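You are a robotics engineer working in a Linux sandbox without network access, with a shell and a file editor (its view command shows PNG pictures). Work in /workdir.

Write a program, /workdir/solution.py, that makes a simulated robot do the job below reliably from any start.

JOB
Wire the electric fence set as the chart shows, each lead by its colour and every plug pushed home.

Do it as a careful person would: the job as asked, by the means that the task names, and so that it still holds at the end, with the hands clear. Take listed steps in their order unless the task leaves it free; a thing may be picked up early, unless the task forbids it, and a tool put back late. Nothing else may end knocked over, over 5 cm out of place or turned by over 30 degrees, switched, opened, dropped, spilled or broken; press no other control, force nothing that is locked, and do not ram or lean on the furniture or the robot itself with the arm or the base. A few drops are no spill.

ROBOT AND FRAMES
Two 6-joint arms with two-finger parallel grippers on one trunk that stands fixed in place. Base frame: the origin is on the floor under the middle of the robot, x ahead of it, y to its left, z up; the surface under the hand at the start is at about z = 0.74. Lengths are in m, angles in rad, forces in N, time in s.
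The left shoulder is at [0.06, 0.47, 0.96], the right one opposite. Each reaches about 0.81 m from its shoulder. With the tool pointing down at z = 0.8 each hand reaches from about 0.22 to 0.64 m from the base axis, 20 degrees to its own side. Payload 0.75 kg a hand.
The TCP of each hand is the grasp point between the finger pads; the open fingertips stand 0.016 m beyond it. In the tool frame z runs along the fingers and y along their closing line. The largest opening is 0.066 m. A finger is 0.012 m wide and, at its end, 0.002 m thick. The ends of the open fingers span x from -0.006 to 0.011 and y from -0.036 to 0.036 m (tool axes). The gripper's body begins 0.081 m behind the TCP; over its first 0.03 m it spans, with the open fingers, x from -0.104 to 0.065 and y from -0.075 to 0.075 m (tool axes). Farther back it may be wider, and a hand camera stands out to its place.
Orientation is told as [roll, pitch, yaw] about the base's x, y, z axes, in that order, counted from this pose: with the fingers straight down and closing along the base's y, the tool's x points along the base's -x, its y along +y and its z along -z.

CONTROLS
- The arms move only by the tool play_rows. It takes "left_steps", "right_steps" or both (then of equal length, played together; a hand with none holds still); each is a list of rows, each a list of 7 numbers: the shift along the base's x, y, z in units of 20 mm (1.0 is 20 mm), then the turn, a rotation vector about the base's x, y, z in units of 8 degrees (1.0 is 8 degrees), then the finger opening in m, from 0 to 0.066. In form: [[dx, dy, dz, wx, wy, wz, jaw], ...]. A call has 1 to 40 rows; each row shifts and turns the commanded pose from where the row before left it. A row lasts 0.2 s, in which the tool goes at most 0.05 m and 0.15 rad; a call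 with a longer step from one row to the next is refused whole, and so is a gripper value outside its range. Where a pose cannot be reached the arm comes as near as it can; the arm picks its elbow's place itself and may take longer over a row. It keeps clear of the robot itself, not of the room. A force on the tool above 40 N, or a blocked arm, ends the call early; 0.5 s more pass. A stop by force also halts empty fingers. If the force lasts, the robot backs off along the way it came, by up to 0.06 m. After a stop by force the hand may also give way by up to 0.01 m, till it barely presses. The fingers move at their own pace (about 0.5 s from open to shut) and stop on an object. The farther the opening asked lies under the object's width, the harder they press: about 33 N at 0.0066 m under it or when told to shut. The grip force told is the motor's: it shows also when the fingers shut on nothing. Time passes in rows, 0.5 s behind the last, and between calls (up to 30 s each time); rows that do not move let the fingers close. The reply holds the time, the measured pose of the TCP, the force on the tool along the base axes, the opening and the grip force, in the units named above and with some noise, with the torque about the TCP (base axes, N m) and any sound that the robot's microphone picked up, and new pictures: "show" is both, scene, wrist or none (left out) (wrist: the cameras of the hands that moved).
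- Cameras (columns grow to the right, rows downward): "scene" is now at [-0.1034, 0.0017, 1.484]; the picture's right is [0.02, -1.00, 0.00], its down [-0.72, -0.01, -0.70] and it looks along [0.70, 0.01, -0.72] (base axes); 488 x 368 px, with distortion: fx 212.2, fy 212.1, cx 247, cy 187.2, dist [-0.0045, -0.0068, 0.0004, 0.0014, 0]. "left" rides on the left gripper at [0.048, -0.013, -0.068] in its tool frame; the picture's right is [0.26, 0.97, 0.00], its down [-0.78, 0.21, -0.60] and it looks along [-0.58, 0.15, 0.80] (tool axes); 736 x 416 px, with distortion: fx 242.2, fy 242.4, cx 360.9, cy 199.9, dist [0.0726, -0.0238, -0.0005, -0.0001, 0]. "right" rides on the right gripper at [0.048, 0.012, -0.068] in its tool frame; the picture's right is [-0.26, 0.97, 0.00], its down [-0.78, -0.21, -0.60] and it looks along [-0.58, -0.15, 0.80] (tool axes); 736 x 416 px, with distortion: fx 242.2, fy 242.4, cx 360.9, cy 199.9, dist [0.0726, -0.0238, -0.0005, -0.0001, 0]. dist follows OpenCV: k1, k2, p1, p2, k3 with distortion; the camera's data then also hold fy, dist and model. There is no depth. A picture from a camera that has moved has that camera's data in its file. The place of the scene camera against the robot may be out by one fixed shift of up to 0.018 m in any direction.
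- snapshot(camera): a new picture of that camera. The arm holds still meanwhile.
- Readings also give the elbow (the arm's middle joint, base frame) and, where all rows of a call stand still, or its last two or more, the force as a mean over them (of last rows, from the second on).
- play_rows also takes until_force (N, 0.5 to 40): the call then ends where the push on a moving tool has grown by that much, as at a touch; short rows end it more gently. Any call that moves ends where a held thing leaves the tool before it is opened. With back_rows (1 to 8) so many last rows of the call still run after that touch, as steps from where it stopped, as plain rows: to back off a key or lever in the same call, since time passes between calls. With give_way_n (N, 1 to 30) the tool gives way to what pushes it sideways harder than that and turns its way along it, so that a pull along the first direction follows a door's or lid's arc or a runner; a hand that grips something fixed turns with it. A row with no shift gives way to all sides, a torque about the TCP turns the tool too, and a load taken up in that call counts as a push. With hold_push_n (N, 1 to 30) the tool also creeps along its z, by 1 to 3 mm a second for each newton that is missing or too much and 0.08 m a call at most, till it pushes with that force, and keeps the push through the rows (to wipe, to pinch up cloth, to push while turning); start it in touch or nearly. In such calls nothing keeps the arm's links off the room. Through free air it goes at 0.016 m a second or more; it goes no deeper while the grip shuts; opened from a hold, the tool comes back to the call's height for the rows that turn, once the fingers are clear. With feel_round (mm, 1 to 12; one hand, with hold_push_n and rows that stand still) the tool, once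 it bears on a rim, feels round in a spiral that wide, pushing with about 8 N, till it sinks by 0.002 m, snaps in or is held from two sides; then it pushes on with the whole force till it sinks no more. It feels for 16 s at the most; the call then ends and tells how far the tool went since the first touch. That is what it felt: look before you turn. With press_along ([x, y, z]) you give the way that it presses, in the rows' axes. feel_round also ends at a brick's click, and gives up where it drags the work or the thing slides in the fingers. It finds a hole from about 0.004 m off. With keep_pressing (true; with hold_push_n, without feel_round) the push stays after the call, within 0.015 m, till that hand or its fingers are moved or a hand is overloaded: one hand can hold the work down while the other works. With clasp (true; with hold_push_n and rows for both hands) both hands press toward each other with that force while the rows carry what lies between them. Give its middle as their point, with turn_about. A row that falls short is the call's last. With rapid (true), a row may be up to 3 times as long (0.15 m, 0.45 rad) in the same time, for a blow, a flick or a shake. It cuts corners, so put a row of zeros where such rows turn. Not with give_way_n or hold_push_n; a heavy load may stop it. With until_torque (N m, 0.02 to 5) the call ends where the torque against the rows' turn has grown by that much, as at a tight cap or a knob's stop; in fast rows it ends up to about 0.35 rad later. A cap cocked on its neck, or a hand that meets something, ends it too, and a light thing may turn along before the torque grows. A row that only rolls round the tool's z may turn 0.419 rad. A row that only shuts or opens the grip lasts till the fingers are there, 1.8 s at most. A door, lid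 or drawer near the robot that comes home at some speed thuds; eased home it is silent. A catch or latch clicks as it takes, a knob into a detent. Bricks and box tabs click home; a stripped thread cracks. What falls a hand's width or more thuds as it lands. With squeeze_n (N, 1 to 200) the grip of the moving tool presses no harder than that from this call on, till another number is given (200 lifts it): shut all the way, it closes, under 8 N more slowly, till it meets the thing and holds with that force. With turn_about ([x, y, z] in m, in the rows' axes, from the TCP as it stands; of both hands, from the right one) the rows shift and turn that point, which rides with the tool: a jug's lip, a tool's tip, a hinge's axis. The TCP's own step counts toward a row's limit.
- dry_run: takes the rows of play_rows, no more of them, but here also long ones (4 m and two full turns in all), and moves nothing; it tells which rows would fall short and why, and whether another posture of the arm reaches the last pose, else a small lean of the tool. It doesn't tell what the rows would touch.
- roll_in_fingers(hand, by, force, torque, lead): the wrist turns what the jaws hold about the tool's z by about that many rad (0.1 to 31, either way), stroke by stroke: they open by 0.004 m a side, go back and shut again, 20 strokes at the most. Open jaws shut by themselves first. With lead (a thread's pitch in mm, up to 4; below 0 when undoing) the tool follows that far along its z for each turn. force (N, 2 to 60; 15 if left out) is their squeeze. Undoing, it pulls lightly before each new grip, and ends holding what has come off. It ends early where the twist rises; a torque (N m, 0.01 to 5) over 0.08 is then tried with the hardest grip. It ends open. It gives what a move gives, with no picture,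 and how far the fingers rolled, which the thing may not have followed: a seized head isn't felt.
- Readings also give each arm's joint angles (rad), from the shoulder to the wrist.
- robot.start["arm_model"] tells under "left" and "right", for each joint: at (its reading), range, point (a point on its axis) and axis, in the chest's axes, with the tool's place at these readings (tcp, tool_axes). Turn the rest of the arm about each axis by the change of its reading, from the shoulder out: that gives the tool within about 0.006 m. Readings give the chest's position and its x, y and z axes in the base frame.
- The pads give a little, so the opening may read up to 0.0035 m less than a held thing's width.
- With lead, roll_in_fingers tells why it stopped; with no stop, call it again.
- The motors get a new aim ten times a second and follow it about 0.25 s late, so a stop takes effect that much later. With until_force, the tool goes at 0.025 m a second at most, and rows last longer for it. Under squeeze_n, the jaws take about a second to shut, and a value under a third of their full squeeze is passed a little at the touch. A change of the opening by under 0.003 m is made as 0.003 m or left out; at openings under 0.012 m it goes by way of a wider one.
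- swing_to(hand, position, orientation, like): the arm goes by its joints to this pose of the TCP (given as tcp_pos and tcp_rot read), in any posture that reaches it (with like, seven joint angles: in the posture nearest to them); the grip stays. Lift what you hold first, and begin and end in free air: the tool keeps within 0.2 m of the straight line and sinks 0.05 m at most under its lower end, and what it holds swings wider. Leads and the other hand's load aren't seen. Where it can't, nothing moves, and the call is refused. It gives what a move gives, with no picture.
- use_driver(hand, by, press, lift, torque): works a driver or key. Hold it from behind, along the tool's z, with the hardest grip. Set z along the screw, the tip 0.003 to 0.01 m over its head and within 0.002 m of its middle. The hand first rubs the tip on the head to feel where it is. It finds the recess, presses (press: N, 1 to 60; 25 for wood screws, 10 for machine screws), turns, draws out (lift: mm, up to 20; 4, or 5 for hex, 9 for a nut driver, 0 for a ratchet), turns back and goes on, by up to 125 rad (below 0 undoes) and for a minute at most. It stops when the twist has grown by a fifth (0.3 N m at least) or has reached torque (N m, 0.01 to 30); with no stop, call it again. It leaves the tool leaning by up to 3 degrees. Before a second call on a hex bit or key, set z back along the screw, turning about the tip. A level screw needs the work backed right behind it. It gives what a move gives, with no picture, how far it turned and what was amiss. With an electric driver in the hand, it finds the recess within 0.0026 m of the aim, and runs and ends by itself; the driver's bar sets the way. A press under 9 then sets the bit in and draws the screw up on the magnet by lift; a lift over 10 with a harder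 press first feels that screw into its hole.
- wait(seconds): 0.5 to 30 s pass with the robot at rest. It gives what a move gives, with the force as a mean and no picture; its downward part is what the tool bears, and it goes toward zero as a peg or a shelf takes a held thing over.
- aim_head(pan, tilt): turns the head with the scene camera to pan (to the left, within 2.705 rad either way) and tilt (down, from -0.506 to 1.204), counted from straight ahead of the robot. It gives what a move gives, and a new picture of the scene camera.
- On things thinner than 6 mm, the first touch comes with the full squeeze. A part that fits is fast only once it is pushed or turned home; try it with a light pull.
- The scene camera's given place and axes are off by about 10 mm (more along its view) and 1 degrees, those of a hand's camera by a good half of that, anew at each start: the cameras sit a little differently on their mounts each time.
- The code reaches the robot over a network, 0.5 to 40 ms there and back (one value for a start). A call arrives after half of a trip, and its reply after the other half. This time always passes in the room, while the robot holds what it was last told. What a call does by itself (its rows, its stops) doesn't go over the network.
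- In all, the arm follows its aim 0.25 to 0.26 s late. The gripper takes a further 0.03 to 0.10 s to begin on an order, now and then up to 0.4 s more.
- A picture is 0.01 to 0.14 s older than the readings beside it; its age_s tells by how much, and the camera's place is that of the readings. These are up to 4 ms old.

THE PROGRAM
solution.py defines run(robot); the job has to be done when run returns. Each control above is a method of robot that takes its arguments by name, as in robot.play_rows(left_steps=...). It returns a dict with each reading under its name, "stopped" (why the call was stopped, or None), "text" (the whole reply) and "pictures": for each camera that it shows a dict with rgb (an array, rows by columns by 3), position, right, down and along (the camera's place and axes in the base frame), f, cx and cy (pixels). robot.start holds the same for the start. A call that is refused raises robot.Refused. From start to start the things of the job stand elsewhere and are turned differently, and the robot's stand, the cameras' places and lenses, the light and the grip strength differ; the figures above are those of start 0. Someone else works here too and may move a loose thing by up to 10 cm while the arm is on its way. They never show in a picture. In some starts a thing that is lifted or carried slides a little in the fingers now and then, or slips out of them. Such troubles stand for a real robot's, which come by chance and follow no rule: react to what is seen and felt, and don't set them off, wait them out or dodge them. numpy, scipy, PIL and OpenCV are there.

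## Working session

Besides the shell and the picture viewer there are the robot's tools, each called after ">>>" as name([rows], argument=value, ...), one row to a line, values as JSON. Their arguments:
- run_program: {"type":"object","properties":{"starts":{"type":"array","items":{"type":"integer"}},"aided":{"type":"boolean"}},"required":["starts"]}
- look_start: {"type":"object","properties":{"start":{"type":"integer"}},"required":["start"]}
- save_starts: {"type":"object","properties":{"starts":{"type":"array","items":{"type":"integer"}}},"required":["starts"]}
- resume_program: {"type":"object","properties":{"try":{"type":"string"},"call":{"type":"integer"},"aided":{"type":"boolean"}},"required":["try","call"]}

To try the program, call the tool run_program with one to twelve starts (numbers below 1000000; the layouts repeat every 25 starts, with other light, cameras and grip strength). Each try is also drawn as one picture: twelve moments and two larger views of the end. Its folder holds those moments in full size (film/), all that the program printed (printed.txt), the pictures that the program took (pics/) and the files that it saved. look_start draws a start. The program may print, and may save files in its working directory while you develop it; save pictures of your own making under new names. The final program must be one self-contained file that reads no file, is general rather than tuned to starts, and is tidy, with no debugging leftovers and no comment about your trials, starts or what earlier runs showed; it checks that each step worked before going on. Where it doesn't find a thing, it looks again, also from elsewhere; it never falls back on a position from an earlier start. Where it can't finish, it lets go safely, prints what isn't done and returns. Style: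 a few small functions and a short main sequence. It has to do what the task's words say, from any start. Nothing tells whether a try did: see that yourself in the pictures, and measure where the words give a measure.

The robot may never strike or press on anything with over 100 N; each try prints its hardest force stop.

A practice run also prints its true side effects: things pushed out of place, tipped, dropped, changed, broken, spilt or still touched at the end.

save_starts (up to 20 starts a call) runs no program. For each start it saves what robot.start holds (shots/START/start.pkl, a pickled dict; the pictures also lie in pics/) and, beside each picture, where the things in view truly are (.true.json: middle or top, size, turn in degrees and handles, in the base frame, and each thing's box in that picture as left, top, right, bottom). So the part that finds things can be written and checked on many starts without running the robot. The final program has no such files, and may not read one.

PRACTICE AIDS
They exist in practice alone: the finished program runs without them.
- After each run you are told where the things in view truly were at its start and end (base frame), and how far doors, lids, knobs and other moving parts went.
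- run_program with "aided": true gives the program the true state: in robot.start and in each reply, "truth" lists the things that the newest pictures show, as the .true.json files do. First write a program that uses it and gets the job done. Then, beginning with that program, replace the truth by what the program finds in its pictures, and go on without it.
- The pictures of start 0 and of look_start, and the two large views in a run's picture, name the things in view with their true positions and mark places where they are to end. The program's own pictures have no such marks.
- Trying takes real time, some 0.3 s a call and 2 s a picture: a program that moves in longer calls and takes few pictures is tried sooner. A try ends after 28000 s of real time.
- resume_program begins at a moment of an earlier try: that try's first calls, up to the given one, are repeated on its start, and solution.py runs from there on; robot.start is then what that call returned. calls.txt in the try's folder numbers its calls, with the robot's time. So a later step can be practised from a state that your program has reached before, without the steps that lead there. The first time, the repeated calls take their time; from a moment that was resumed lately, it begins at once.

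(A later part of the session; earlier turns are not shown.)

>>> run_program(starts=[250,251,252,253,254,255,256,257,258,259,260,261])

```text
start 250: the program ran to its end; ended at 1180 s after 747 calls; force stops 0; side effects: none; picture: runs/032_start250/film.png
truly, at the start (base frame, m): yellow lead middle [0.248, -0.026, 0.745]; yellow plug middle [0.332, 0.027, 0.746], turned -87.0 degrees; yellow plug middle [0.344, -0.064, 0.746], turned -85.0 degrees; black lead middle [0.233, 0.152, 0.743]; black plug middle [0.304, 0.226, 0.746], turned -71.0 degrees; black plug middle [0.334, 0.137, 0.746], turned -71.0 degrees; red lead middle [0.339, -0.25, 0.744]; red plug middle [0.37, -0.141, 0.747], turned -40.0 degrees; red plug middle [0.447, -0.241, 0.746], turned -57.0 degrees; blue lead middle [0.342, -0.155, 0.743]; blue plug middle [0.434, -0.108, 0.746], turned -90.0 degrees; blue plug middle [0.434, -0.202, 0.746], turned -90.0 degrees; green lead middle [0.253, -0.107, 0.742]; green plug middle [0.426, 0.057, 0.746], turned -97.0 degrees; green plug middle [0.375, -0.311, 0.746], turned -98.0 degrees
truly, at the end (base frame, m): yellow lead middle [0.458, 0.24, 0.767]; yellow plug middle [0.486, 0.15, 0.792], turned -92.0 degrees; yellow plug middle [0.485, 0.28, 0.793], turned -90.0 degrees; black lead middle [0.455, -0.006, 0.773]; black plug middle [0.485, -0.03, 0.792], turned -91.0 degrees; black plug middle [0.485, 0.08, 0.793], turned -88.0 degrees; red lead middle [0.399, -0.194, 0.792]; red plug middle [0.488, -0.15, 0.792], turned -90.0 degrees; red plug middle [0.488, -0.255, 0.792], turned -90.0 degrees; blue lead middle [0.406, -0.374, 0.775]; blue plug middle [0.487, -0.42, 0.792], turned -90.0 degrees; blue plug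 middle [0.488, -0.315, 0.792], turned -89.0 degrees; green lead middle [0.345, -0.29, 0.756]; green plug middle [0.487, -0.09, 0.792], turned -90.0 degrees; green plug middle [0.488, -0.48, 0.792], turned -90.0 degrees; scrap tray middle [0.475, 0.8, 0.755], turned -90.0 degrees

start 251: the program ran to its end; ended at 1206 s after 770 calls; force stops 0; side effects: none; picture: runs/032_start251/film.png
truly, at the start (base frame, m): yellow lead middle [0.397, 0.171, 0.743]; yellow plug middle [0.49, 0.211, 0.746], turned -94.0 degrees; yellow plug middle [0.484, 0.118, 0.746], turned -94.0 degrees; black lead middle [0.312, 0.168, 0.744]; black plug middle [0.366, 0.255, 0.746], turned -59.0 degrees; black plug middle [0.413, 0.175, 0.747], turned -59.0 degrees; red lead middle [0.311, -0.125, 0.744]; red plug middle [0.379, -0.057, 0.747], turned -77.0 degrees; red plug middle [0.421, -0.143, 0.746], turned -79.0 degrees; blue lead middle [0.39, -0.045, 0.743]; blue plug middle [0.487, -0.006, 0.746], turned -96.0 degrees; blue plug middle [0.477, -0.1, 0.746], turned -95.0 degrees; green lead middle [0.33, -0.085, 0.743]; green plug middle [0.501, 0.08, 0.746], turned -98.0 degrees; green plug middle [0.452, -0.287, 0.746], turned -98.0 degrees
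truly, at the end (base frame, m): yellow lead middle [0.469, 0.332, 0.772]; yellow plug middle [0.536, 0.25, 0.792], turned -91.0 degrees; yellow plug middle [0.535, 0.38, 0.793], turned -90.0 degrees; black lead middle [0.512, 0.09, 0.769]; black plug middle [0.534, 0.069, 0.792], turned -87.0 degrees; black plug middle [0.535, 0.18, 0.792], turned -88.0 degrees; red lead middle [0.45, -0.102, 0.769]; red plug middle [0.538, -0.05, 0.792], turned -90.0 degrees; red plug middle [0.537, -0.155, 0.792], turned -90.0 degrees; blue lead middle [0.469, -0.29, 0.768]; blue plug middle [0.538, -0.32, 0.792], turned -90.0 degrees; blue plug middle [0.538, -0.215, 0.792], turned -89.0 degrees; green lead middle [0.42, -0.161, 0.758]; green plug middle [0.538, 0.01, 0.792], turned -91.0 degrees; green plug middle [0.538, -0.38, 0.792], turned -90.0 degrees; tall standard middle [0.525, -0.821, 0.826], turned -90.0 degrees
green lead: something is in the way of the fingers
green lead: something is in the way of the fingers

start 252: the program ran to its end; ended at 1072 s after 705 calls; force stops 0; side effects: none; picture: runs/032_start252/film.png
truly, at the start (base frame, m): yellow lead middle [0.357, 0.067, 0.743]; yellow plug middle [0.433, 0.134, 0.746], turned -76.0 degrees; yellow plug middle [0.456, 0.042, 0.746], turned -76.0 degrees; black lead middle [0.372, 0.242, 0.743]; black plug middle [0.451, 0.307, 0.746], turned -78.0 degrees; black plug middle [0.47, 0.215, 0.746], turned -78.0 degrees; red lead middle [0.329, -0.211, 0.743]; red plug middle [0.425, -0.172, 0.746], turned -95.0 degrees; red plug middle [0.416, -0.266, 0.746], turned -95.0 degrees; blue lead middle [0.391, -0.15, 0.744]; blue plug middle [0.471, -0.084, 0.746], turned -77.0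 degrees; blue plug middle [0.492, -0.176, 0.746], turned -77.0 degrees; green lead middle [0.311, -0.188, 0.742]; green plug middle [0.457, -0.001, 0.746], turned -89.0 degrees; green plug middle [0.461, -0.371, 0.746], turned -89.0 degrees
truly, at the end (base frame, m): yellow lead middle [0.475, 0.237, 0.771]; yellow plug middle [0.536, 0.15, 0.792], turned -91.0 degrees; yellow plug middle [0.535, 0.28, 0.793], turned -90.0 degrees; black lead middle [0.496, -0.007, 0.772]; black plug middle [0.535, -0.03, 0.793], turned -89.0 degrees; black plug middle [0.536, 0.08, 0.792], turned -90.0 degrees; red lead middle [0.451, -0.206, 0.766]; red plug middle [0.537, -0.15, 0.792], turned -90.0 degrees; red plug middle [0.537, -0.255, 0.792], turned -90.0 degrees; blue lead middle [0.48, -0.395, 0.769]; blue plug middle [0.538, -0.42, 0.792], turned -90.0 degrees; blue plug middle [0.538, -0.315, 0.792], turned -89.0 degrees; green lead middle [0.397, -0.289, 0.756]; green plug middle [0.538, -0.09, 0.792], turned -90.0 degrees; green plug middle [0.538, -0.48, 0.792], turned -90.0 degrees

start 253: the program ran to its end; ended at 1172 s after 754 calls; force stops 0; side effects: none; picture: runs/032_start253/film.png
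truly, at the start (base frame, m): yellow lead middle [0.376, 0.196, 0.743]; yellow plug middle [0.435, 0.278, 0.746], turned -63.0 degrees; yellow plug middle [0.478, 0.195, 0.746], turned -63.0 degrees; black lead middle [0.31, 0.422, 0.743]; black plug middle [0.41, 0.404, 0.746], turned -128.0 degrees; black plug middle [0.353, 0.329, 0.746], turned -128.0 degrees; red lead middle [0.328, -0.094, 0.743]; red plug middle [0.407, -0.027, 0.747], turned -77.0 degrees; red plug middle [0.429, -0.117, 0.746], turned -76.0 degrees; blue lead middle [0.397, -0.036, 0.743]; blue plug middle [0.485, 0.018, 0.746], turned -86.0 degrees; blue plug middle [0.492, -0.075, 0.746], turned -85.0 degrees; green lead middle [0.327, -0.074, 0.743]; green plug middle [0.468, 0.115, 0.746], turned -88.0 degrees; green plug middle [0.481, -0.255, 0.746], turned -89.0 degrees
truly, at the end (base frame, m): yellow lead middle [0.468, 0.383, 0.772]; yellow plug middle [0.535, 0.3, 0.792], turned -91.0 degrees; yellow plug middle [0.535, 0.43, 0.792], turned -90.0 degrees; black lead middle [0.469, 0.154, 0.769]; black plug middle [0.536, 0.12, 0.792], turned -90.0 degrees; black plug middle [0.534, 0.229, 0.792], turned -88.0 degrees; red lead middle [0.45, -0.047, 0.797]; red plug middle [0.538, 0.0, 0.792], turned -91.0 degrees; red plug middle [0.537, -0.105, 0.792], turned -90.0 degrees; blue lead middle [0.457, -0.227, 0.773]; blue plug middle [0.538, -0.27, 0.792], turned -90.0 degrees; blue plug middle [0.538, -0.165, 0.792], turned -89.0 degrees; green lead middle [0.397, -0.141, 0.757]; green plug middle [0.538, 0.06, 0.792], turned -90.0 degrees; green plug middle [0.538, -0.33, 0.792], turned -90.0 degrees; tall standard middle [0.525, -0.771, 0.826], turned -90.0 degrees
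green lead: the plug is not where it was
green lead: the plug is not where it was

start 254: the program ran to its end; ended at 1353 s after 825 calls; force stops 0; side effects: none; picture: runs/032_start254/film.png
truly, at the start (base frame, m): yellow lead middle [0.337, 0.134, 0.744]; yellow plug middle [0.433, 0.166, 0.746], turned -98.0 degrees; yellow plug middle [0.42, 0.073, 0.746], turned -99.0 degrees; black lead middle [0.391, 0.27, 0.743]; black plug middle [0.467, 0.338, 0.746], turned -76.0 degrees; black plug middle [0.49, 0.247, 0.746], turned -76.0 degrees; red lead middle [0.298, -0.083, 0.746]; red plug middle [0.407, -0.082, 0.746], turned -114.0 degrees; red plug middle [0.352, -0.172, 0.747], turned -120.0 degrees; blue lead middle [0.406, 0.014, 0.742]; blue plug middle [0.498, 0.067, 0.746], turned -89.0 degrees; blue plug middle [0.499, -0.027, 0.746], turned -89.0 degrees; green lead middle [0.334, -0.052, 0.742]; green plug middle [0.492, 0.124, 0.746], turned -93.0 degrees; green plug middle [0.471, -0.246, 0.746], turned -93.0 degrees
truly, at the end (base frame, m): yellow lead middle [0.507, 0.39, 0.767]; yellow plug middle [0.536, 0.3, 0.792], turned -90.0 degrees; yellow plug middle [0.535, 0.43, 0.793], turned -91.0 degrees; black lead middle [0.477, 0.149, 0.769]; black plug middle [0.535, 0.12, 0.792], turned -91.0 degrees; black plug middle [0.535, 0.229, 0.792], turned -88.0 degrees; red lead middle [0.448, -0.048, 0.773]; red plug middle [0.538, -0.105, 0.792], turned -90.0 degrees; blue lead middle [0.455, -0.236, 0.769]; blue plug middle [0.538, -0.27, 0.792], turned -90.0 degrees; blue plug middle [0.538, -0.165, 0.792], turned -89.0 degrees; green lead middle [0.417, -0.096, 0.759]; green plug middle [0.538, -0.33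, 0.792], turned -90.0 degrees; tall standard middle [0.525, -0.771, 0.826], turned -90.0 degrees
green lead: the plug is not where it was
green lead: the plug is not where it was

start 255: the program ran to its end; ended at 1101 s after 714 calls; force stops 0; side effects: none; picture: runs/032_start255/film.png
truly, at the start (base frame, m): yellow lead middle [0.337, 0.164, 0.744]; yellow plug middle [0.437, 0.176, 0.746], turned -110.0 degrees; yellow plug middle [0.406, 0.087, 0.746], turned -111.0 degrees; black lead middle [0.287, 0.22, 0.743]; black plug middle [0.379, 0.263, 0.746], turned -92.0 degrees; black plug middle [0.375, 0.169, 0.746], turned -92.0 degrees; red lead middle [0.381, -0.042, 0.744]; red plug middle [0.484, -0.067, 0.746], turned -129.0 degrees; red plug middle [0.424, -0.129, 0.746], turned -121.0 degrees; blue lead middle [0.387, -0.047, 0.743]; blue plug middle [0.47, 0.013, 0.746], turned -85.0 degrees; blue plug middle [0.488, -0.089, 0.746], turned -86.0 degrees; green lead middle [0.285, -0.15, 0.742]; green plug middle [0.424, 0.042, 0.746], turned -87.0 degrees; green plug middle [0.44, -0.328, 0.746], turned -87.0 degrees
truly, at the end (base frame, m): yellow lead middle [0.506, 0.34, 0.768]; yellow plug middle [0.535, 0.25, 0.792], turned -92.0 degrees; yellow plug middle [0.535, 0.38, 0.793], turned -90.0 degrees; black lead middle [0.498, 0.095, 0.768]; black plug middle [0.535, 0.07, 0.793], turned -90.0 degrees; black plug middle [0.535, 0.18, 0.792], turned -88.0 degrees; red lead middle [0.449, -0.094, 0.789]; red plug middle [0.538, -0.05, 0.792], turned -90.0 degrees; red plug middle [0.538, -0.155, 0.792], turned -90.0 degrees; blue lead middle [0.457, -0.279, 0.774]; blue plug middle [0.538, -0.32, 0.792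], turned -90.0 degrees; blue plug middle [0.538, -0.215, 0.792], turned -89.0 degrees; green lead middle [0.396, -0.191, 0.757]; green plug middle [0.538, 0.01, 0.792], turned -90.0 degrees; green plug middle [0.537, -0.38, 0.792], turned -90.0 degrees; tall standard middle [0.525, -0.821, 0.826], turned -90.0 degrees
blue lead: something is in the way of the fingers

start 256: the program ran to its end; ended at 1255 s after 826 calls; force stops 2, the hardest at 40 N; side effects: none; picture: runs/032_start256/film.png
truly, at the start (base frame, m): yellow lead middle [0.28, 0.122, 0.743]; yellow plug middle [0.355, 0.19, 0.746], turned -75.0 degrees; yellow plug middle [0.379, 0.099, 0.746], turned -75.0 degrees; black lead middle [0.335, 0.378, 0.743]; black plug middle [0.433, 0.405, 0.746], turned -103.0 degrees; black plug middle [0.413, 0.313, 0.746], turned -103.0 degrees; red lead middle [0.278, -0.063, 0.743]; red plug middle [0.377, -0.078, 0.747], turned -128.0 degrees; red plug middle [0.328, -0.159, 0.746], turned -128.0 degrees; blue lead middle [0.349, -0.098, 0.743]; blue plug middle [0.436, -0.042, 0.746], turned -84.0 degrees; blue plug middle [0.445, -0.136, 0.746], turned -84.0 degrees; green lead middle [0.275, -0.126, 0.742]; green plug middle [0.423, 0.059, 0.746], turned -87.0 degrees; green plug middle [0.425, -0.311, 0.746], turned -90.0 degrees
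truly, at the end (base frame, m): yellow lead middle [0.419, 0.344, 0.782]; yellow plug middle [0.485, 0.251, 0.792], turned -93.0 degrees; yellow plug middle [0.484, 0.38, 0.792], turned -89.0 degrees; black lead middle [0.416, 0.107, 0.772]; black plug middle [0.485, 0.07, 0.792], turned -91.0 degrees; black plug middle [0.485, 0.179, 0.792], turned -88.0 degrees; red lead middle [0.402, -0.109, 0.766]; red plug middle [0.488, -0.05, 0.792], turned -90.0 degrees; red plug middle [0.488, -0.155, 0.792], turned -90.0 degrees; blue lead middle [0.409, -0.275, 0.796]; blue plug middle [0.487, -0.32, 0.792], turned -90.0 degrees; blue plug middle [0.487, -0.215, 0.792], turned -89.0 degrees; green lead middle [0.347, -0.19, 0.757]; green plug middle [0.488, 0.01, 0.792], turned -90.0 degrees; green plug middle [0.488, -0.38, 0.792], turned -90.0 degrees; tall standard middle [0.475, -0.821, 0.826], turned -90.0 degrees
black lead: stopped in row 4 (left hand): the force on the tool passed its limit at 40 N (the readings are from after the stop); the commanded pose is now the measured one

start 257: the program ran to its end; ended at 1302 s after 847 calls; force stops 0; side effects: none; picture: runs/032_start257/film.png
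truly, at the start (base frame, m): yellow lead middle [0.349, 0.301, 0.743]; yellow plug middle [0.45, 0.295, 0.746], turned -121.0 degrees; yellow plug middle [0.402, 0.214, 0.746], turned -121.0 degrees; black lead middle [0.403, 0.399, 0.743]; black plug middle [0.485, 0.459, 0.746], turned -81.0 degrees; black plug middle [0.499, 0.366, 0.746], turned -81.0 degrees; red lead middle [0.341, 0.033, 0.744]; red plug middle [0.443, 0.057, 0.747], turned -103.0 degrees; red plug middle [0.419, -0.034, 0.746], turned -104.0 degrees; blue lead middle [0.387, 0.045, 0.743]; blue plug middle [0.472, 0.1, 0.746], turned -87.0 degrees; blue plug middle [0.485, 0.003, 0.746], turned -86.0 degrees; green lead middle [0.291, -0.07, 0.742]; green plug middle [0.371, 0.153, 0.746], turned -71.0 degrees; green plug middle [0.491, -0.197, 0.746], turned -71.0 degrees
truly, at the end (base frame, m): yellow lead middle [0.511, 0.43, 0.764]; yellow plug middle [0.535, 0.35, 0.793], turned -91.0 degrees; yellow plug middle [0.535, 0.48, 0.792], turned -90.0 degrees; black lead middle [0.496, 0.195, 0.768]; black plug middle [0.536, 0.17, 0.792], turned -90.0 degrees; black plug middle [0.535, 0.28, 0.792], turned -89.0 degrees; red lead middle [0.45, 0.007, 0.794]; red plug middle [0.538, -0.055, 0.792], turned -90.0 degrees; blue lead middle [0.456, -0.177, 0.769]; blue plug middle [0.537, -0.115, 0.792], turned -89.0 degrees; green lead middle [0.406, -0.04, 0.759]; tall standard middle [0.525, -0.721, 0.826], turned -90.0 degrees; short standard middle [0.525, -0.777, 0.806], turned -90.0 degrees; red striped pole middle [0.394, -0.805, 0.758], turned -90.0 degrees; blue striped pole middle [0.444, -0.805, 0.758], turned -90.0 degrees; pole rest middle [0.42, -0.805, 0.748], turned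 -90.0 degrees
black lead: something is in the way of the fingers
black lead: something is in the way of the fingers
blue lead: a cord holds the hand back

start 258: the program ran to its end; ended at 1579 s after 991 calls; force stops 0; side effects: none; picture: runs/032_start258/film.png
truly, at the start (base frame, m): yellow lead middle [0.305, 0.049, 0.743]; yellow plug middle [0.403, 0.079, 0.746], turned -100.0 degrees; yellow plug middle [0.386, -0.013, 0.746], turned -99.0 degrees; black lead middle [0.316, 0.206, 0.743]; black plug middle [0.41, 0.243, 0.746], turned -96.0 degrees; black plug middle [0.401, 0.15, 0.746], turned -96.0 degrees; red lead middle [0.368, -0.167, 0.744]; red plug middle [0.46, -0.118, 0.746], turned -89.0 degrees; red plug middle [0.462, -0.212, 0.746], turned -89.0 degrees; blue lead middle [0.389, -0.119, 0.743]; blue plug middle [0.476, -0.061, 0.746], turned -83.0 degrees; blue plug middle [0.487, -0.155, 0.746], turned -83.0 degrees; green lead middle [0.292, -0.142, 0.743]; green plug middle [0.439, 0.043, 0.746], turned -90.0 degrees; green plug middle [0.44, -0.327, 0.746], turned -89.0 degrees
truly, at the end (base frame, m): yellow lead middle [0.51, 0.289, 0.767]; yellow plug middle [0.536, 0.2, 0.792], turned -92.0 degrees; yellow plug middle [0.536, 0.33, 0.792], turned -89.0 degrees; black lead middle [0.505, 0.038, 0.783]; black plug middle [0.535, 0.02, 0.793], turned -88.0 degrees; black plug middle [0.534, 0.129, 0.792], turned -88.0 degrees; red lead middle [0.449, -0.148, 0.772]; red plug middle [0.538, -0.1, 0.792], turned -90.0 degrees; red plug middle [0.538, -0.205, 0.792], turned -90.0 degrees; blue lead middle [0.458, -0.331, 0.774]; blue plug middle [0.538, -0.37, 0.792], turned -90.0 degrees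; blue plug middle [0.538, -0.265, 0.792], turned -89.0 degrees; green lead middle [0.424, -0.225, 0.761]; green plug middle [0.537, -0.04, 0.792], turned -90.0 degrees; green plug middle [0.536, -0.43, 0.792], turned -90.0 degrees
yellow lead: stopped in row 5 (left hand): the held thing left the tool; the commanded pose is now the measured one
black lead: something is in the way of the fingers
black lead: the plug would not go in
black lead: a cord holds the hand back
red lead: something is in the way of the fingers

start 259: the program ran to its end; ended at 1275 s after 823 calls; force stops 2, the hardest at 40 N; side effects: none; picture: runs/032_start259/film.png
truly, at the start (base frame, m): yellow lead middle [0.277, 0.134, 0.743]; yellow plug middle [0.351, 0.204, 0.746], turned -74.0 degrees; yellow plug middle [0.377, 0.113, 0.746], turned -74.0 degrees; black lead middle [0.249, 0.2, 0.744]; black plug middle [0.336, 0.252, 0.746], turned -87.0 degrees; black plug middle [0.342, 0.158, 0.746], turned -87.0 degrees; red lead middle [0.259, -0.179, 0.743]; red plug middle [0.348, -0.125, 0.746], turned -86.0 degrees; red plug middle [0.355, -0.219, 0.746], turned -86.0 degrees; blue lead middle [0.328, -0.016, 0.743]; blue plug middle [0.428, 0.015, 0.746], turned -100.0 degrees; blue plug middle [0.411, -0.078, 0.746], turned -100.0 degrees; green lead middle [0.264, -0.096, 0.742]; green plug middle [0.435, 0.068, 0.746], turned -98.0 degrees; green plug middle [0.386, -0.299, 0.746], turned -98.0 degrees
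truly, at the end (base frame, m): yellow lead middle [0.422, 0.334, 0.771]; yellow plug middle [0.486, 0.25, 0.792], turned -90.0 degrees; yellow plug middle [0.486, 0.38, 0.792], turned -90.0 degrees; black lead middle [0.424, 0.098, 0.767]; black plug middle [0.485, 0.07, 0.792], turned -91.0 degrees; black plug middle [0.486, 0.18, 0.792], turned -89.0 degrees; red lead middle [0.395, -0.101, 0.791]; red plug middle [0.488, -0.05, 0.792], turned -89.0 degrees; red plug middle [0.488, -0.155, 0.792], turned -91.0 degrees; blue lead middle [0.447, -0.301, 0.769]; blue plug middle [0.487, -0.32, 0.792], turned -90.0 degrees; blue plug middle [0.487, -0.215, 0.792], turned -89.0 degrees; green lead middle [0.38, -0.145, 0.753]; green plug middle [0.488, 0.01, 0.792], turned -90.0 degrees; green plug middle [0.487, -0.38, 0.792], turned -90.0 degrees; tall standard middle [0.475, -0.821, 0.826], turned -90.0 degrees
blue lead: a cord holds the hand back
blue lead: something is in the way of the fingers
green lead: something is in the way of the fingers

start 260: the program ran to its end; ended at 1458 s after 978 calls; force stops 7, the hardest at 45 N; side effects: none; picture: runs/032_start260/film.png
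truly, at the start (base frame, m): yellow lead middle [0.327, 0.123, 0.743]; yellow plug middle [0.411, 0.179, 0.746], turned -84.0 degrees; yellow plug middle [0.421, 0.086, 0.746], turned -84.0 degrees; black lead middle [0.362, 0.322, 0.743]; black plug middle [0.452, 0.369, 0.746], turned -90.0 degrees; black plug middle [0.452, 0.275, 0.746], turned -90.0 degrees; red lead middle [0.296, -0.209, 0.744]; red plug middle [0.35, -0.124, 0.747], turned -60.0 degrees; red plug middle [0.4, -0.197, 0.746], turned -58.0 degrees; blue lead middle [0.334, -0.15, 0.743]; blue plug middle [0.389, -0.063, 0.746], turned -60.0 degrees; blue plug middle [0.439, -0.143, 0.746], turned -60.0 degrees; green lead middle [0.239, -0.167, 0.742]; green plug middle [0.38, 0.024, 0.746], turned -88.0 degrees; green plug middle [0.393, -0.346, 0.746], turned -88.0 degrees
truly, at the end (base frame, m): yellow lead middle [0.414, 0.286, 0.79]; yellow plug middle [0.485, 0.201, 0.792], turned -93.0 degrees; yellow plug middle [0.485, 0.33, 0.793], turned -90.0 degrees; black lead middle [0.446, 0.048, 0.768]; black plug middle [0.485, 0.02, 0.793], turned -90.0 degrees; black plug middle [0.485, 0.129, 0.792], turned -88.0 degrees; red lead middle [0.398, -0.156, 0.774]; red plug middle [0.488, -0.1, 0.792], turned -90.0 degrees; red plug middle [0.487, -0.205, 0.792], turned -90.0 degrees; blue lead middle [0.438, -0.347, 0.767]; blue plug middle [0.487, -0.37, 0.792], turned -90.0 degrees; blue plug middle [0.487, -0.265, 0.792], turned -89.0 degrees; green lead middle [0.346, -0.238, 0.757]; green plug middle [0.487, -0.04, 0.792], turned -90.0 degrees; green plug middle [0.488, -0.43, 0.792], turned -89.0 degrees
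black lead: something is in the way of the fingers
black lead: the plug would not go in
black lead: the fingers did not close on the plug
blue lead: the plug is not where it was
blue lead: the plug is not where it was
green lead: a cord holds the hand back

start 261: the program ran to its end; ended at 1086 s after 712 calls; force stops 0; side effects: none; picture: runs/032_start261/film.png
truly, at the start (base frame, m): yellow lead middle [0.33, 0.185, 0.743]; yellow plug middle [0.431, 0.199, 0.746], turned -109.0 degrees; yellow plug middle [0.4, 0.11, 0.746], turned -109.0 degrees; black lead middle [0.309, 0.284, 0.743]; black plug middle [0.359, 0.373, 0.746], turned -57.0 degrees; black plug middle [0.411, 0.295, 0.746], turned -57.0 degrees; red lead middle [0.326, -0.141, 0.744]; red plug middle [0.389, -0.06, 0.747], turned -64.0 degrees; red plug middle [0.432, -0.146, 0.746], turned -69.0 degrees; blue lead middle [0.341, -0.053, 0.743]; blue plug middle [0.437, -0.011, 0.746], turned -94.0 degrees; blue plug middle [0.43, -0.105, 0.746], turned -92.0 degrees; green lead middle [0.303, -0.143, 0.742]; green plug middle [0.453, 0.041, 0.746], turned -91.0 degrees; green plug middle [0.449, -0.329, 0.746], turned -91.0 degrees
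truly, at the end (base frame, m): yellow lead middle [0.421, 0.334, 0.772]; yellow plug middle [0.485, 0.25, 0.792], turned -91.0 degrees; yellow plug middle [0.486, 0.38, 0.793], turned -90.0 degrees; black lead middle [0.447, 0.095, 0.767]; black plug middle [0.485, 0.07, 0.792], turned -91.0 degrees; black plug middle [0.485, 0.179, 0.792], turned -88.0 degrees; red lead middle [0.399, -0.098, 0.798]; red plug middle [0.488, -0.155, 0.792], turned -90.0 degrees; blue lead middle [0.415, -0.271, 0.772]; blue plug middle [0.488, -0.32, 0.792], turned -90.0 degrees; blue plug middle [0.488, -0.215, 0.792], turned -89.0 degrees; green lead middle [0.347, -0.19, 0.757]; green plug middle [0.488, -0.38, 0.792], turned -90.0 degrees; tall standard middle [0.475, -0.821, 0.826], turned -90.0 degrees
```

```bash
cd /workdir; cat > dev/last5.py <<'E'
import sys,glob,cv2,numpy as np
rows=[]
for r in sys.argv[1:]:
    fs=sorted(glob.glob(f'runs/{r}/pics/*.png'), key=lambda f:int(f.split('/')[-1].split('_')[0]))[-5:]
    print(r,[f.split('/')[-1] for f in fs])
    ims=[cv2.imread(f)[::-1,::-1] for f in fs][::-1]
    ims=[np.ascontiguousarray(i[:300]) for i in ims]
    for i in ims: cv2.putText(i,r,(5,15),0,0.5,(255,255,255),1)
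    ims.append(np.zeros_like(ims[0]))
    rows.append(np.vstack([np.hstack(ims[0:2]),np.hstack(ims[2:4]),np.hstack(ims[4:6])]))
    cv2.imwrite(f'/tmp/l5_{r}.png',rows[-1])
E
python3 dev/last5.py 032_start254 032_start257 032_start261
```

```text
032_start254 ['872_right.png', '874_right.png', '876_right.png', '880_left.png', '882_left.png']
032_start257 ['892_right.png', '895_right.png', '899_left.png', '901_left.png', '903_left.png']
032_start261 ['755_right.png', '757_right.png', '759_right.png', '763_left.png', '765_left.png']
```

View /tmp/l5_032_start254.png

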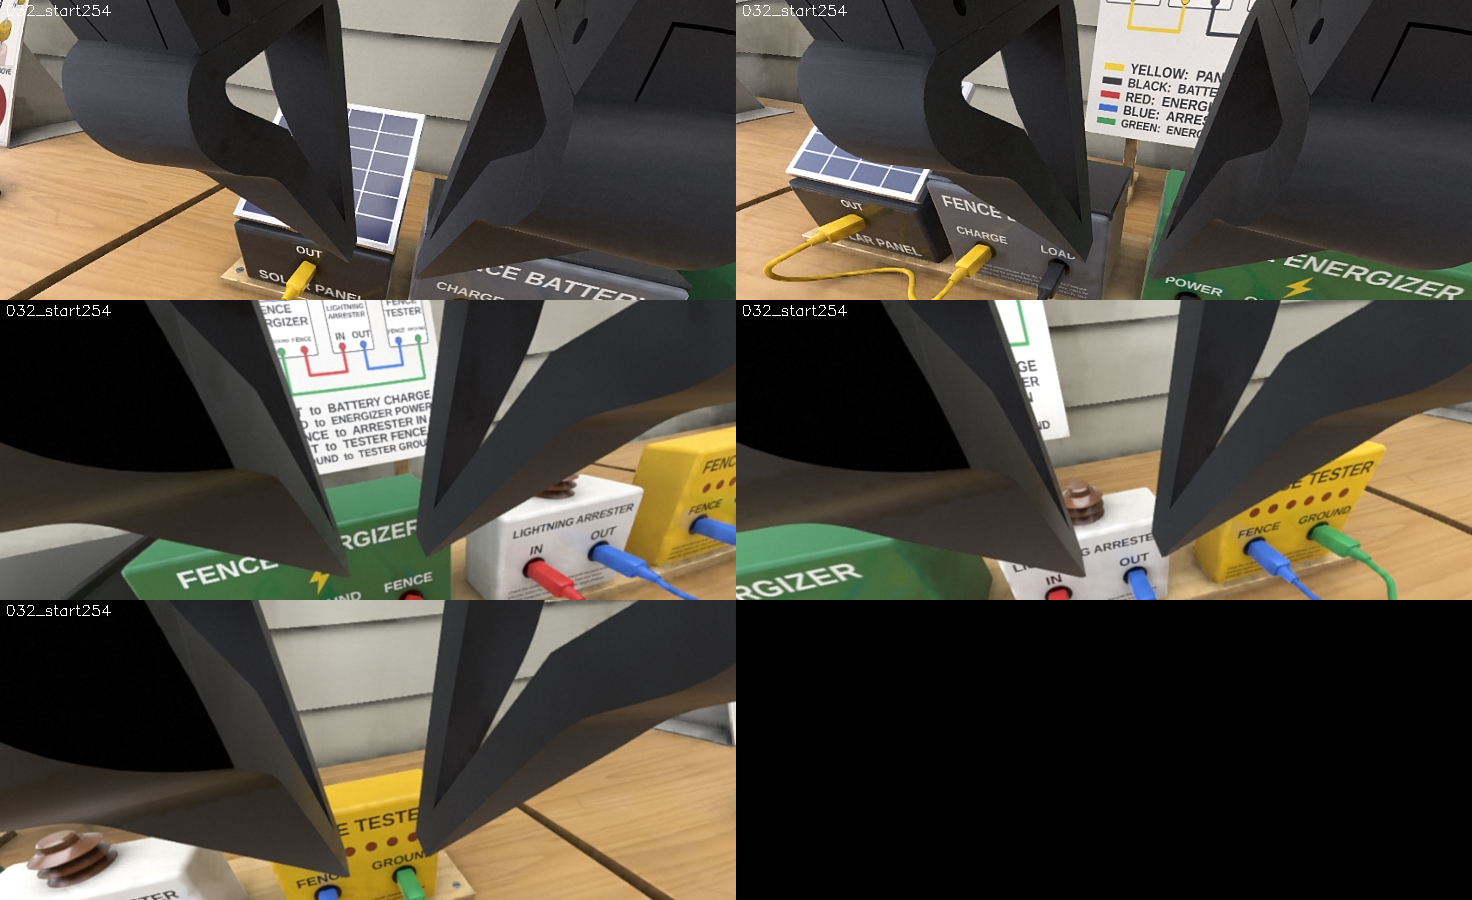

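View /tmp/l5_032_start257.png

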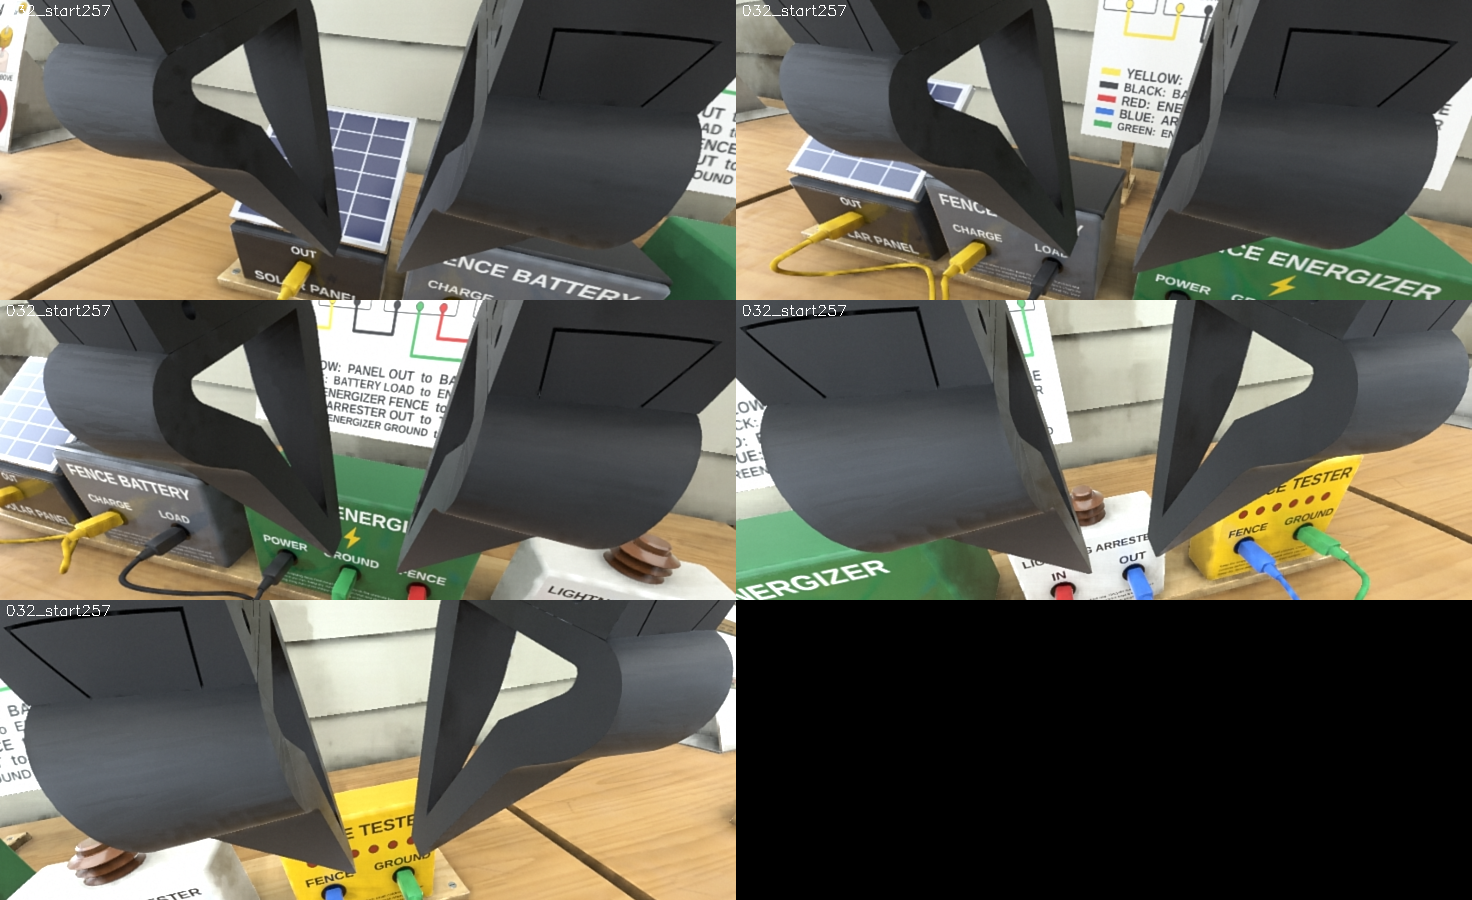

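View /tmp/l5_032_start261.png

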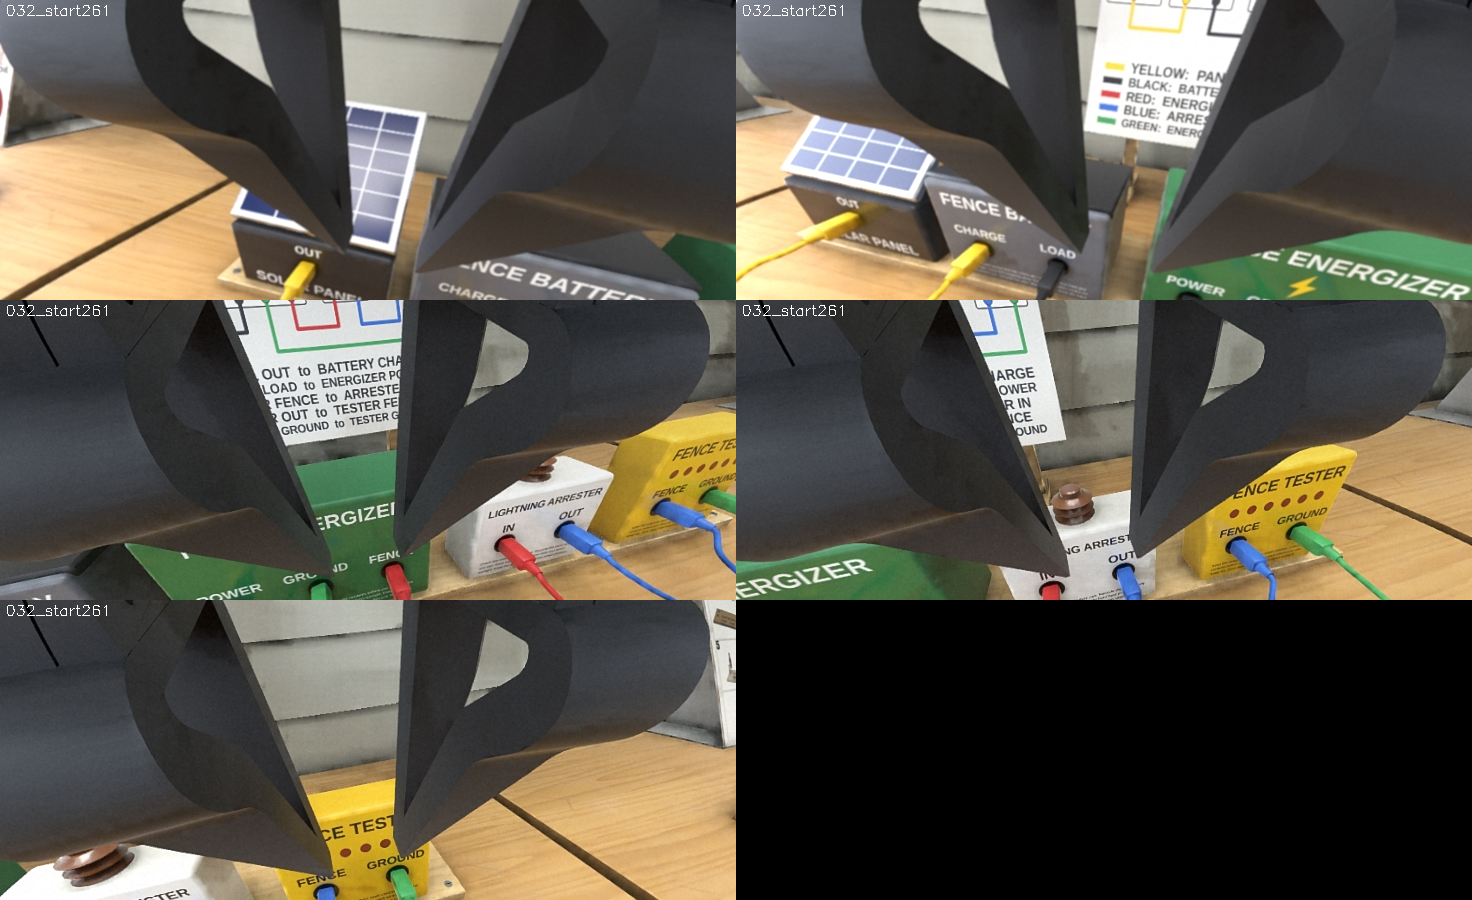

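```bash
cd /workdir; ls runs/032_start254; head -5 runs/032_start254/calls.txt; for d in runs/032_start*; do echo $d $(grep -c snap $d/calls.txt) $(grep -c "pop" $d/calls.txt) $(grep -c thud $d/calls.txt); done; python3 -c "
import cv2,numpy as np
a=[cv2.imread('runs/032_start254/pics/%s.png'%n)[::-1,::-1] for n in ('880_left','876_right')]
cv2.imwrite('/tmp/m.png',np.hstack(a))"
```

```text
calls.txt
film
film.png
pics
printed.txt
solution.py
1 1.8 s swing_to
2 3.7 s swing_to
3 4.7 s aim_head
4 9.1 s play_rows
5 9.2 s snapshot
runs/032_start250 87 0 0
runs/032_start251 96 0 0
runs/032_start252 87 0 0
runs/032_start253 95 0 0
runs/032_start254 111 0 0
runs/032_start255 92 0 0
runs/032_start256 92 0 0
runs/032_start257 97 0 0
runs/032_start258 134 0 0
runs/032_start259 97 0 0
runs/032_start260 108 0 0
runs/032_start261 86 0 0
```

View /tmp/m.png

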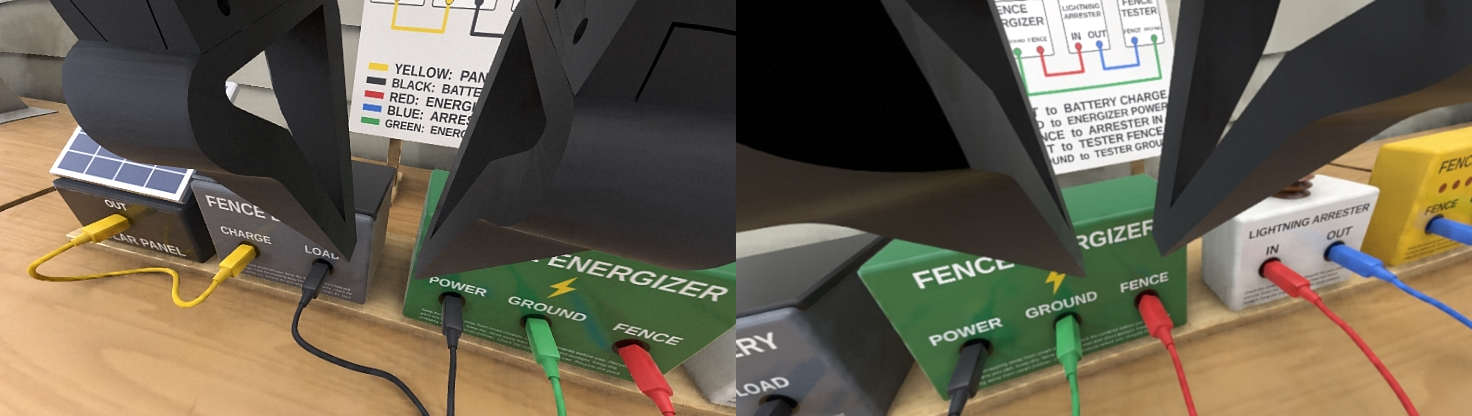

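View /workdir/runs/032_start254/film.png

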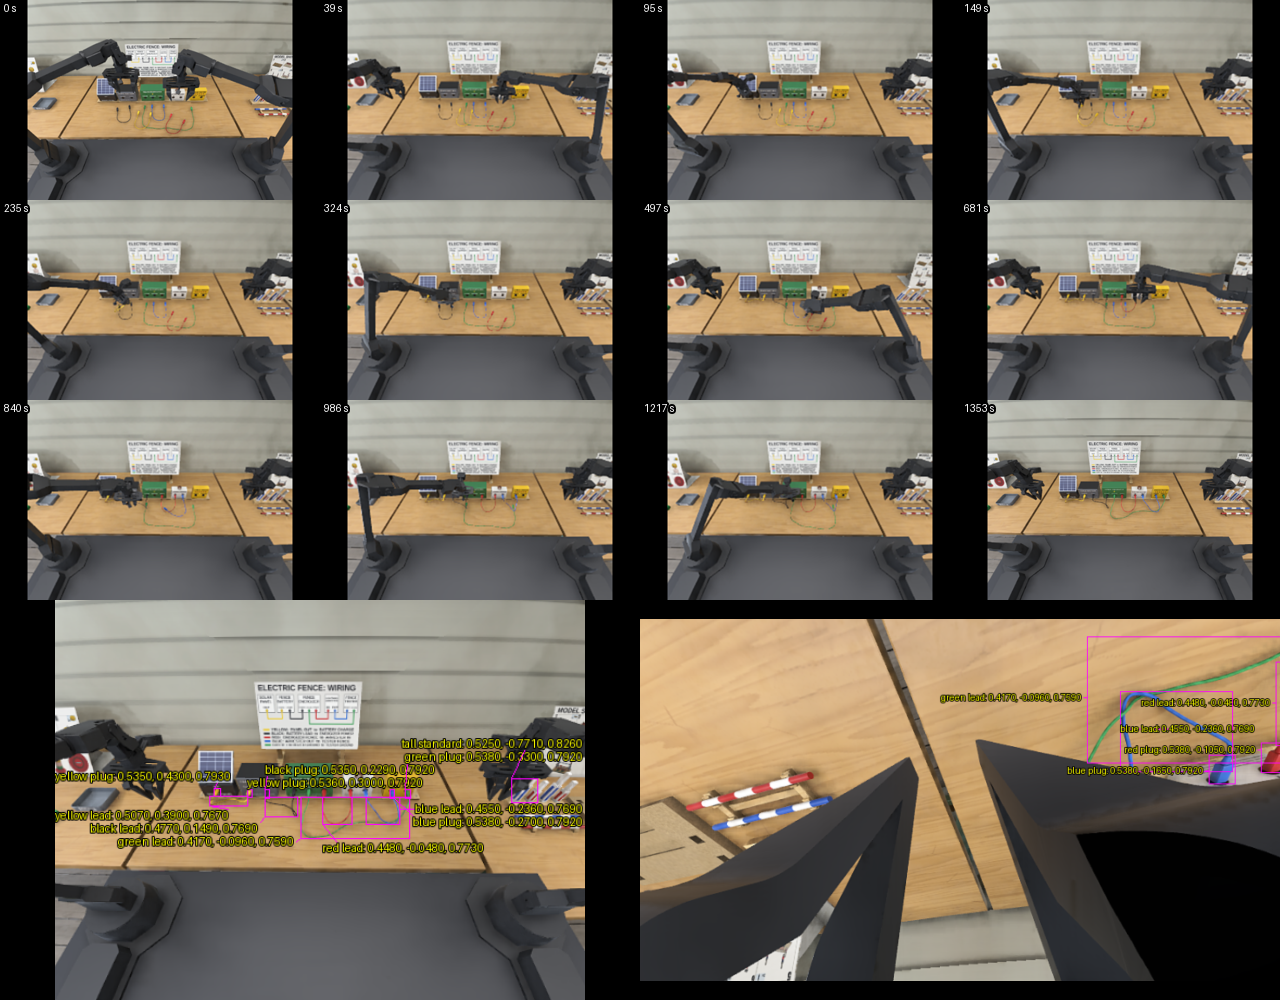

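```bash
cd /workdir; cp solution.py dev/final_032.py
```

```text
(no output)
```

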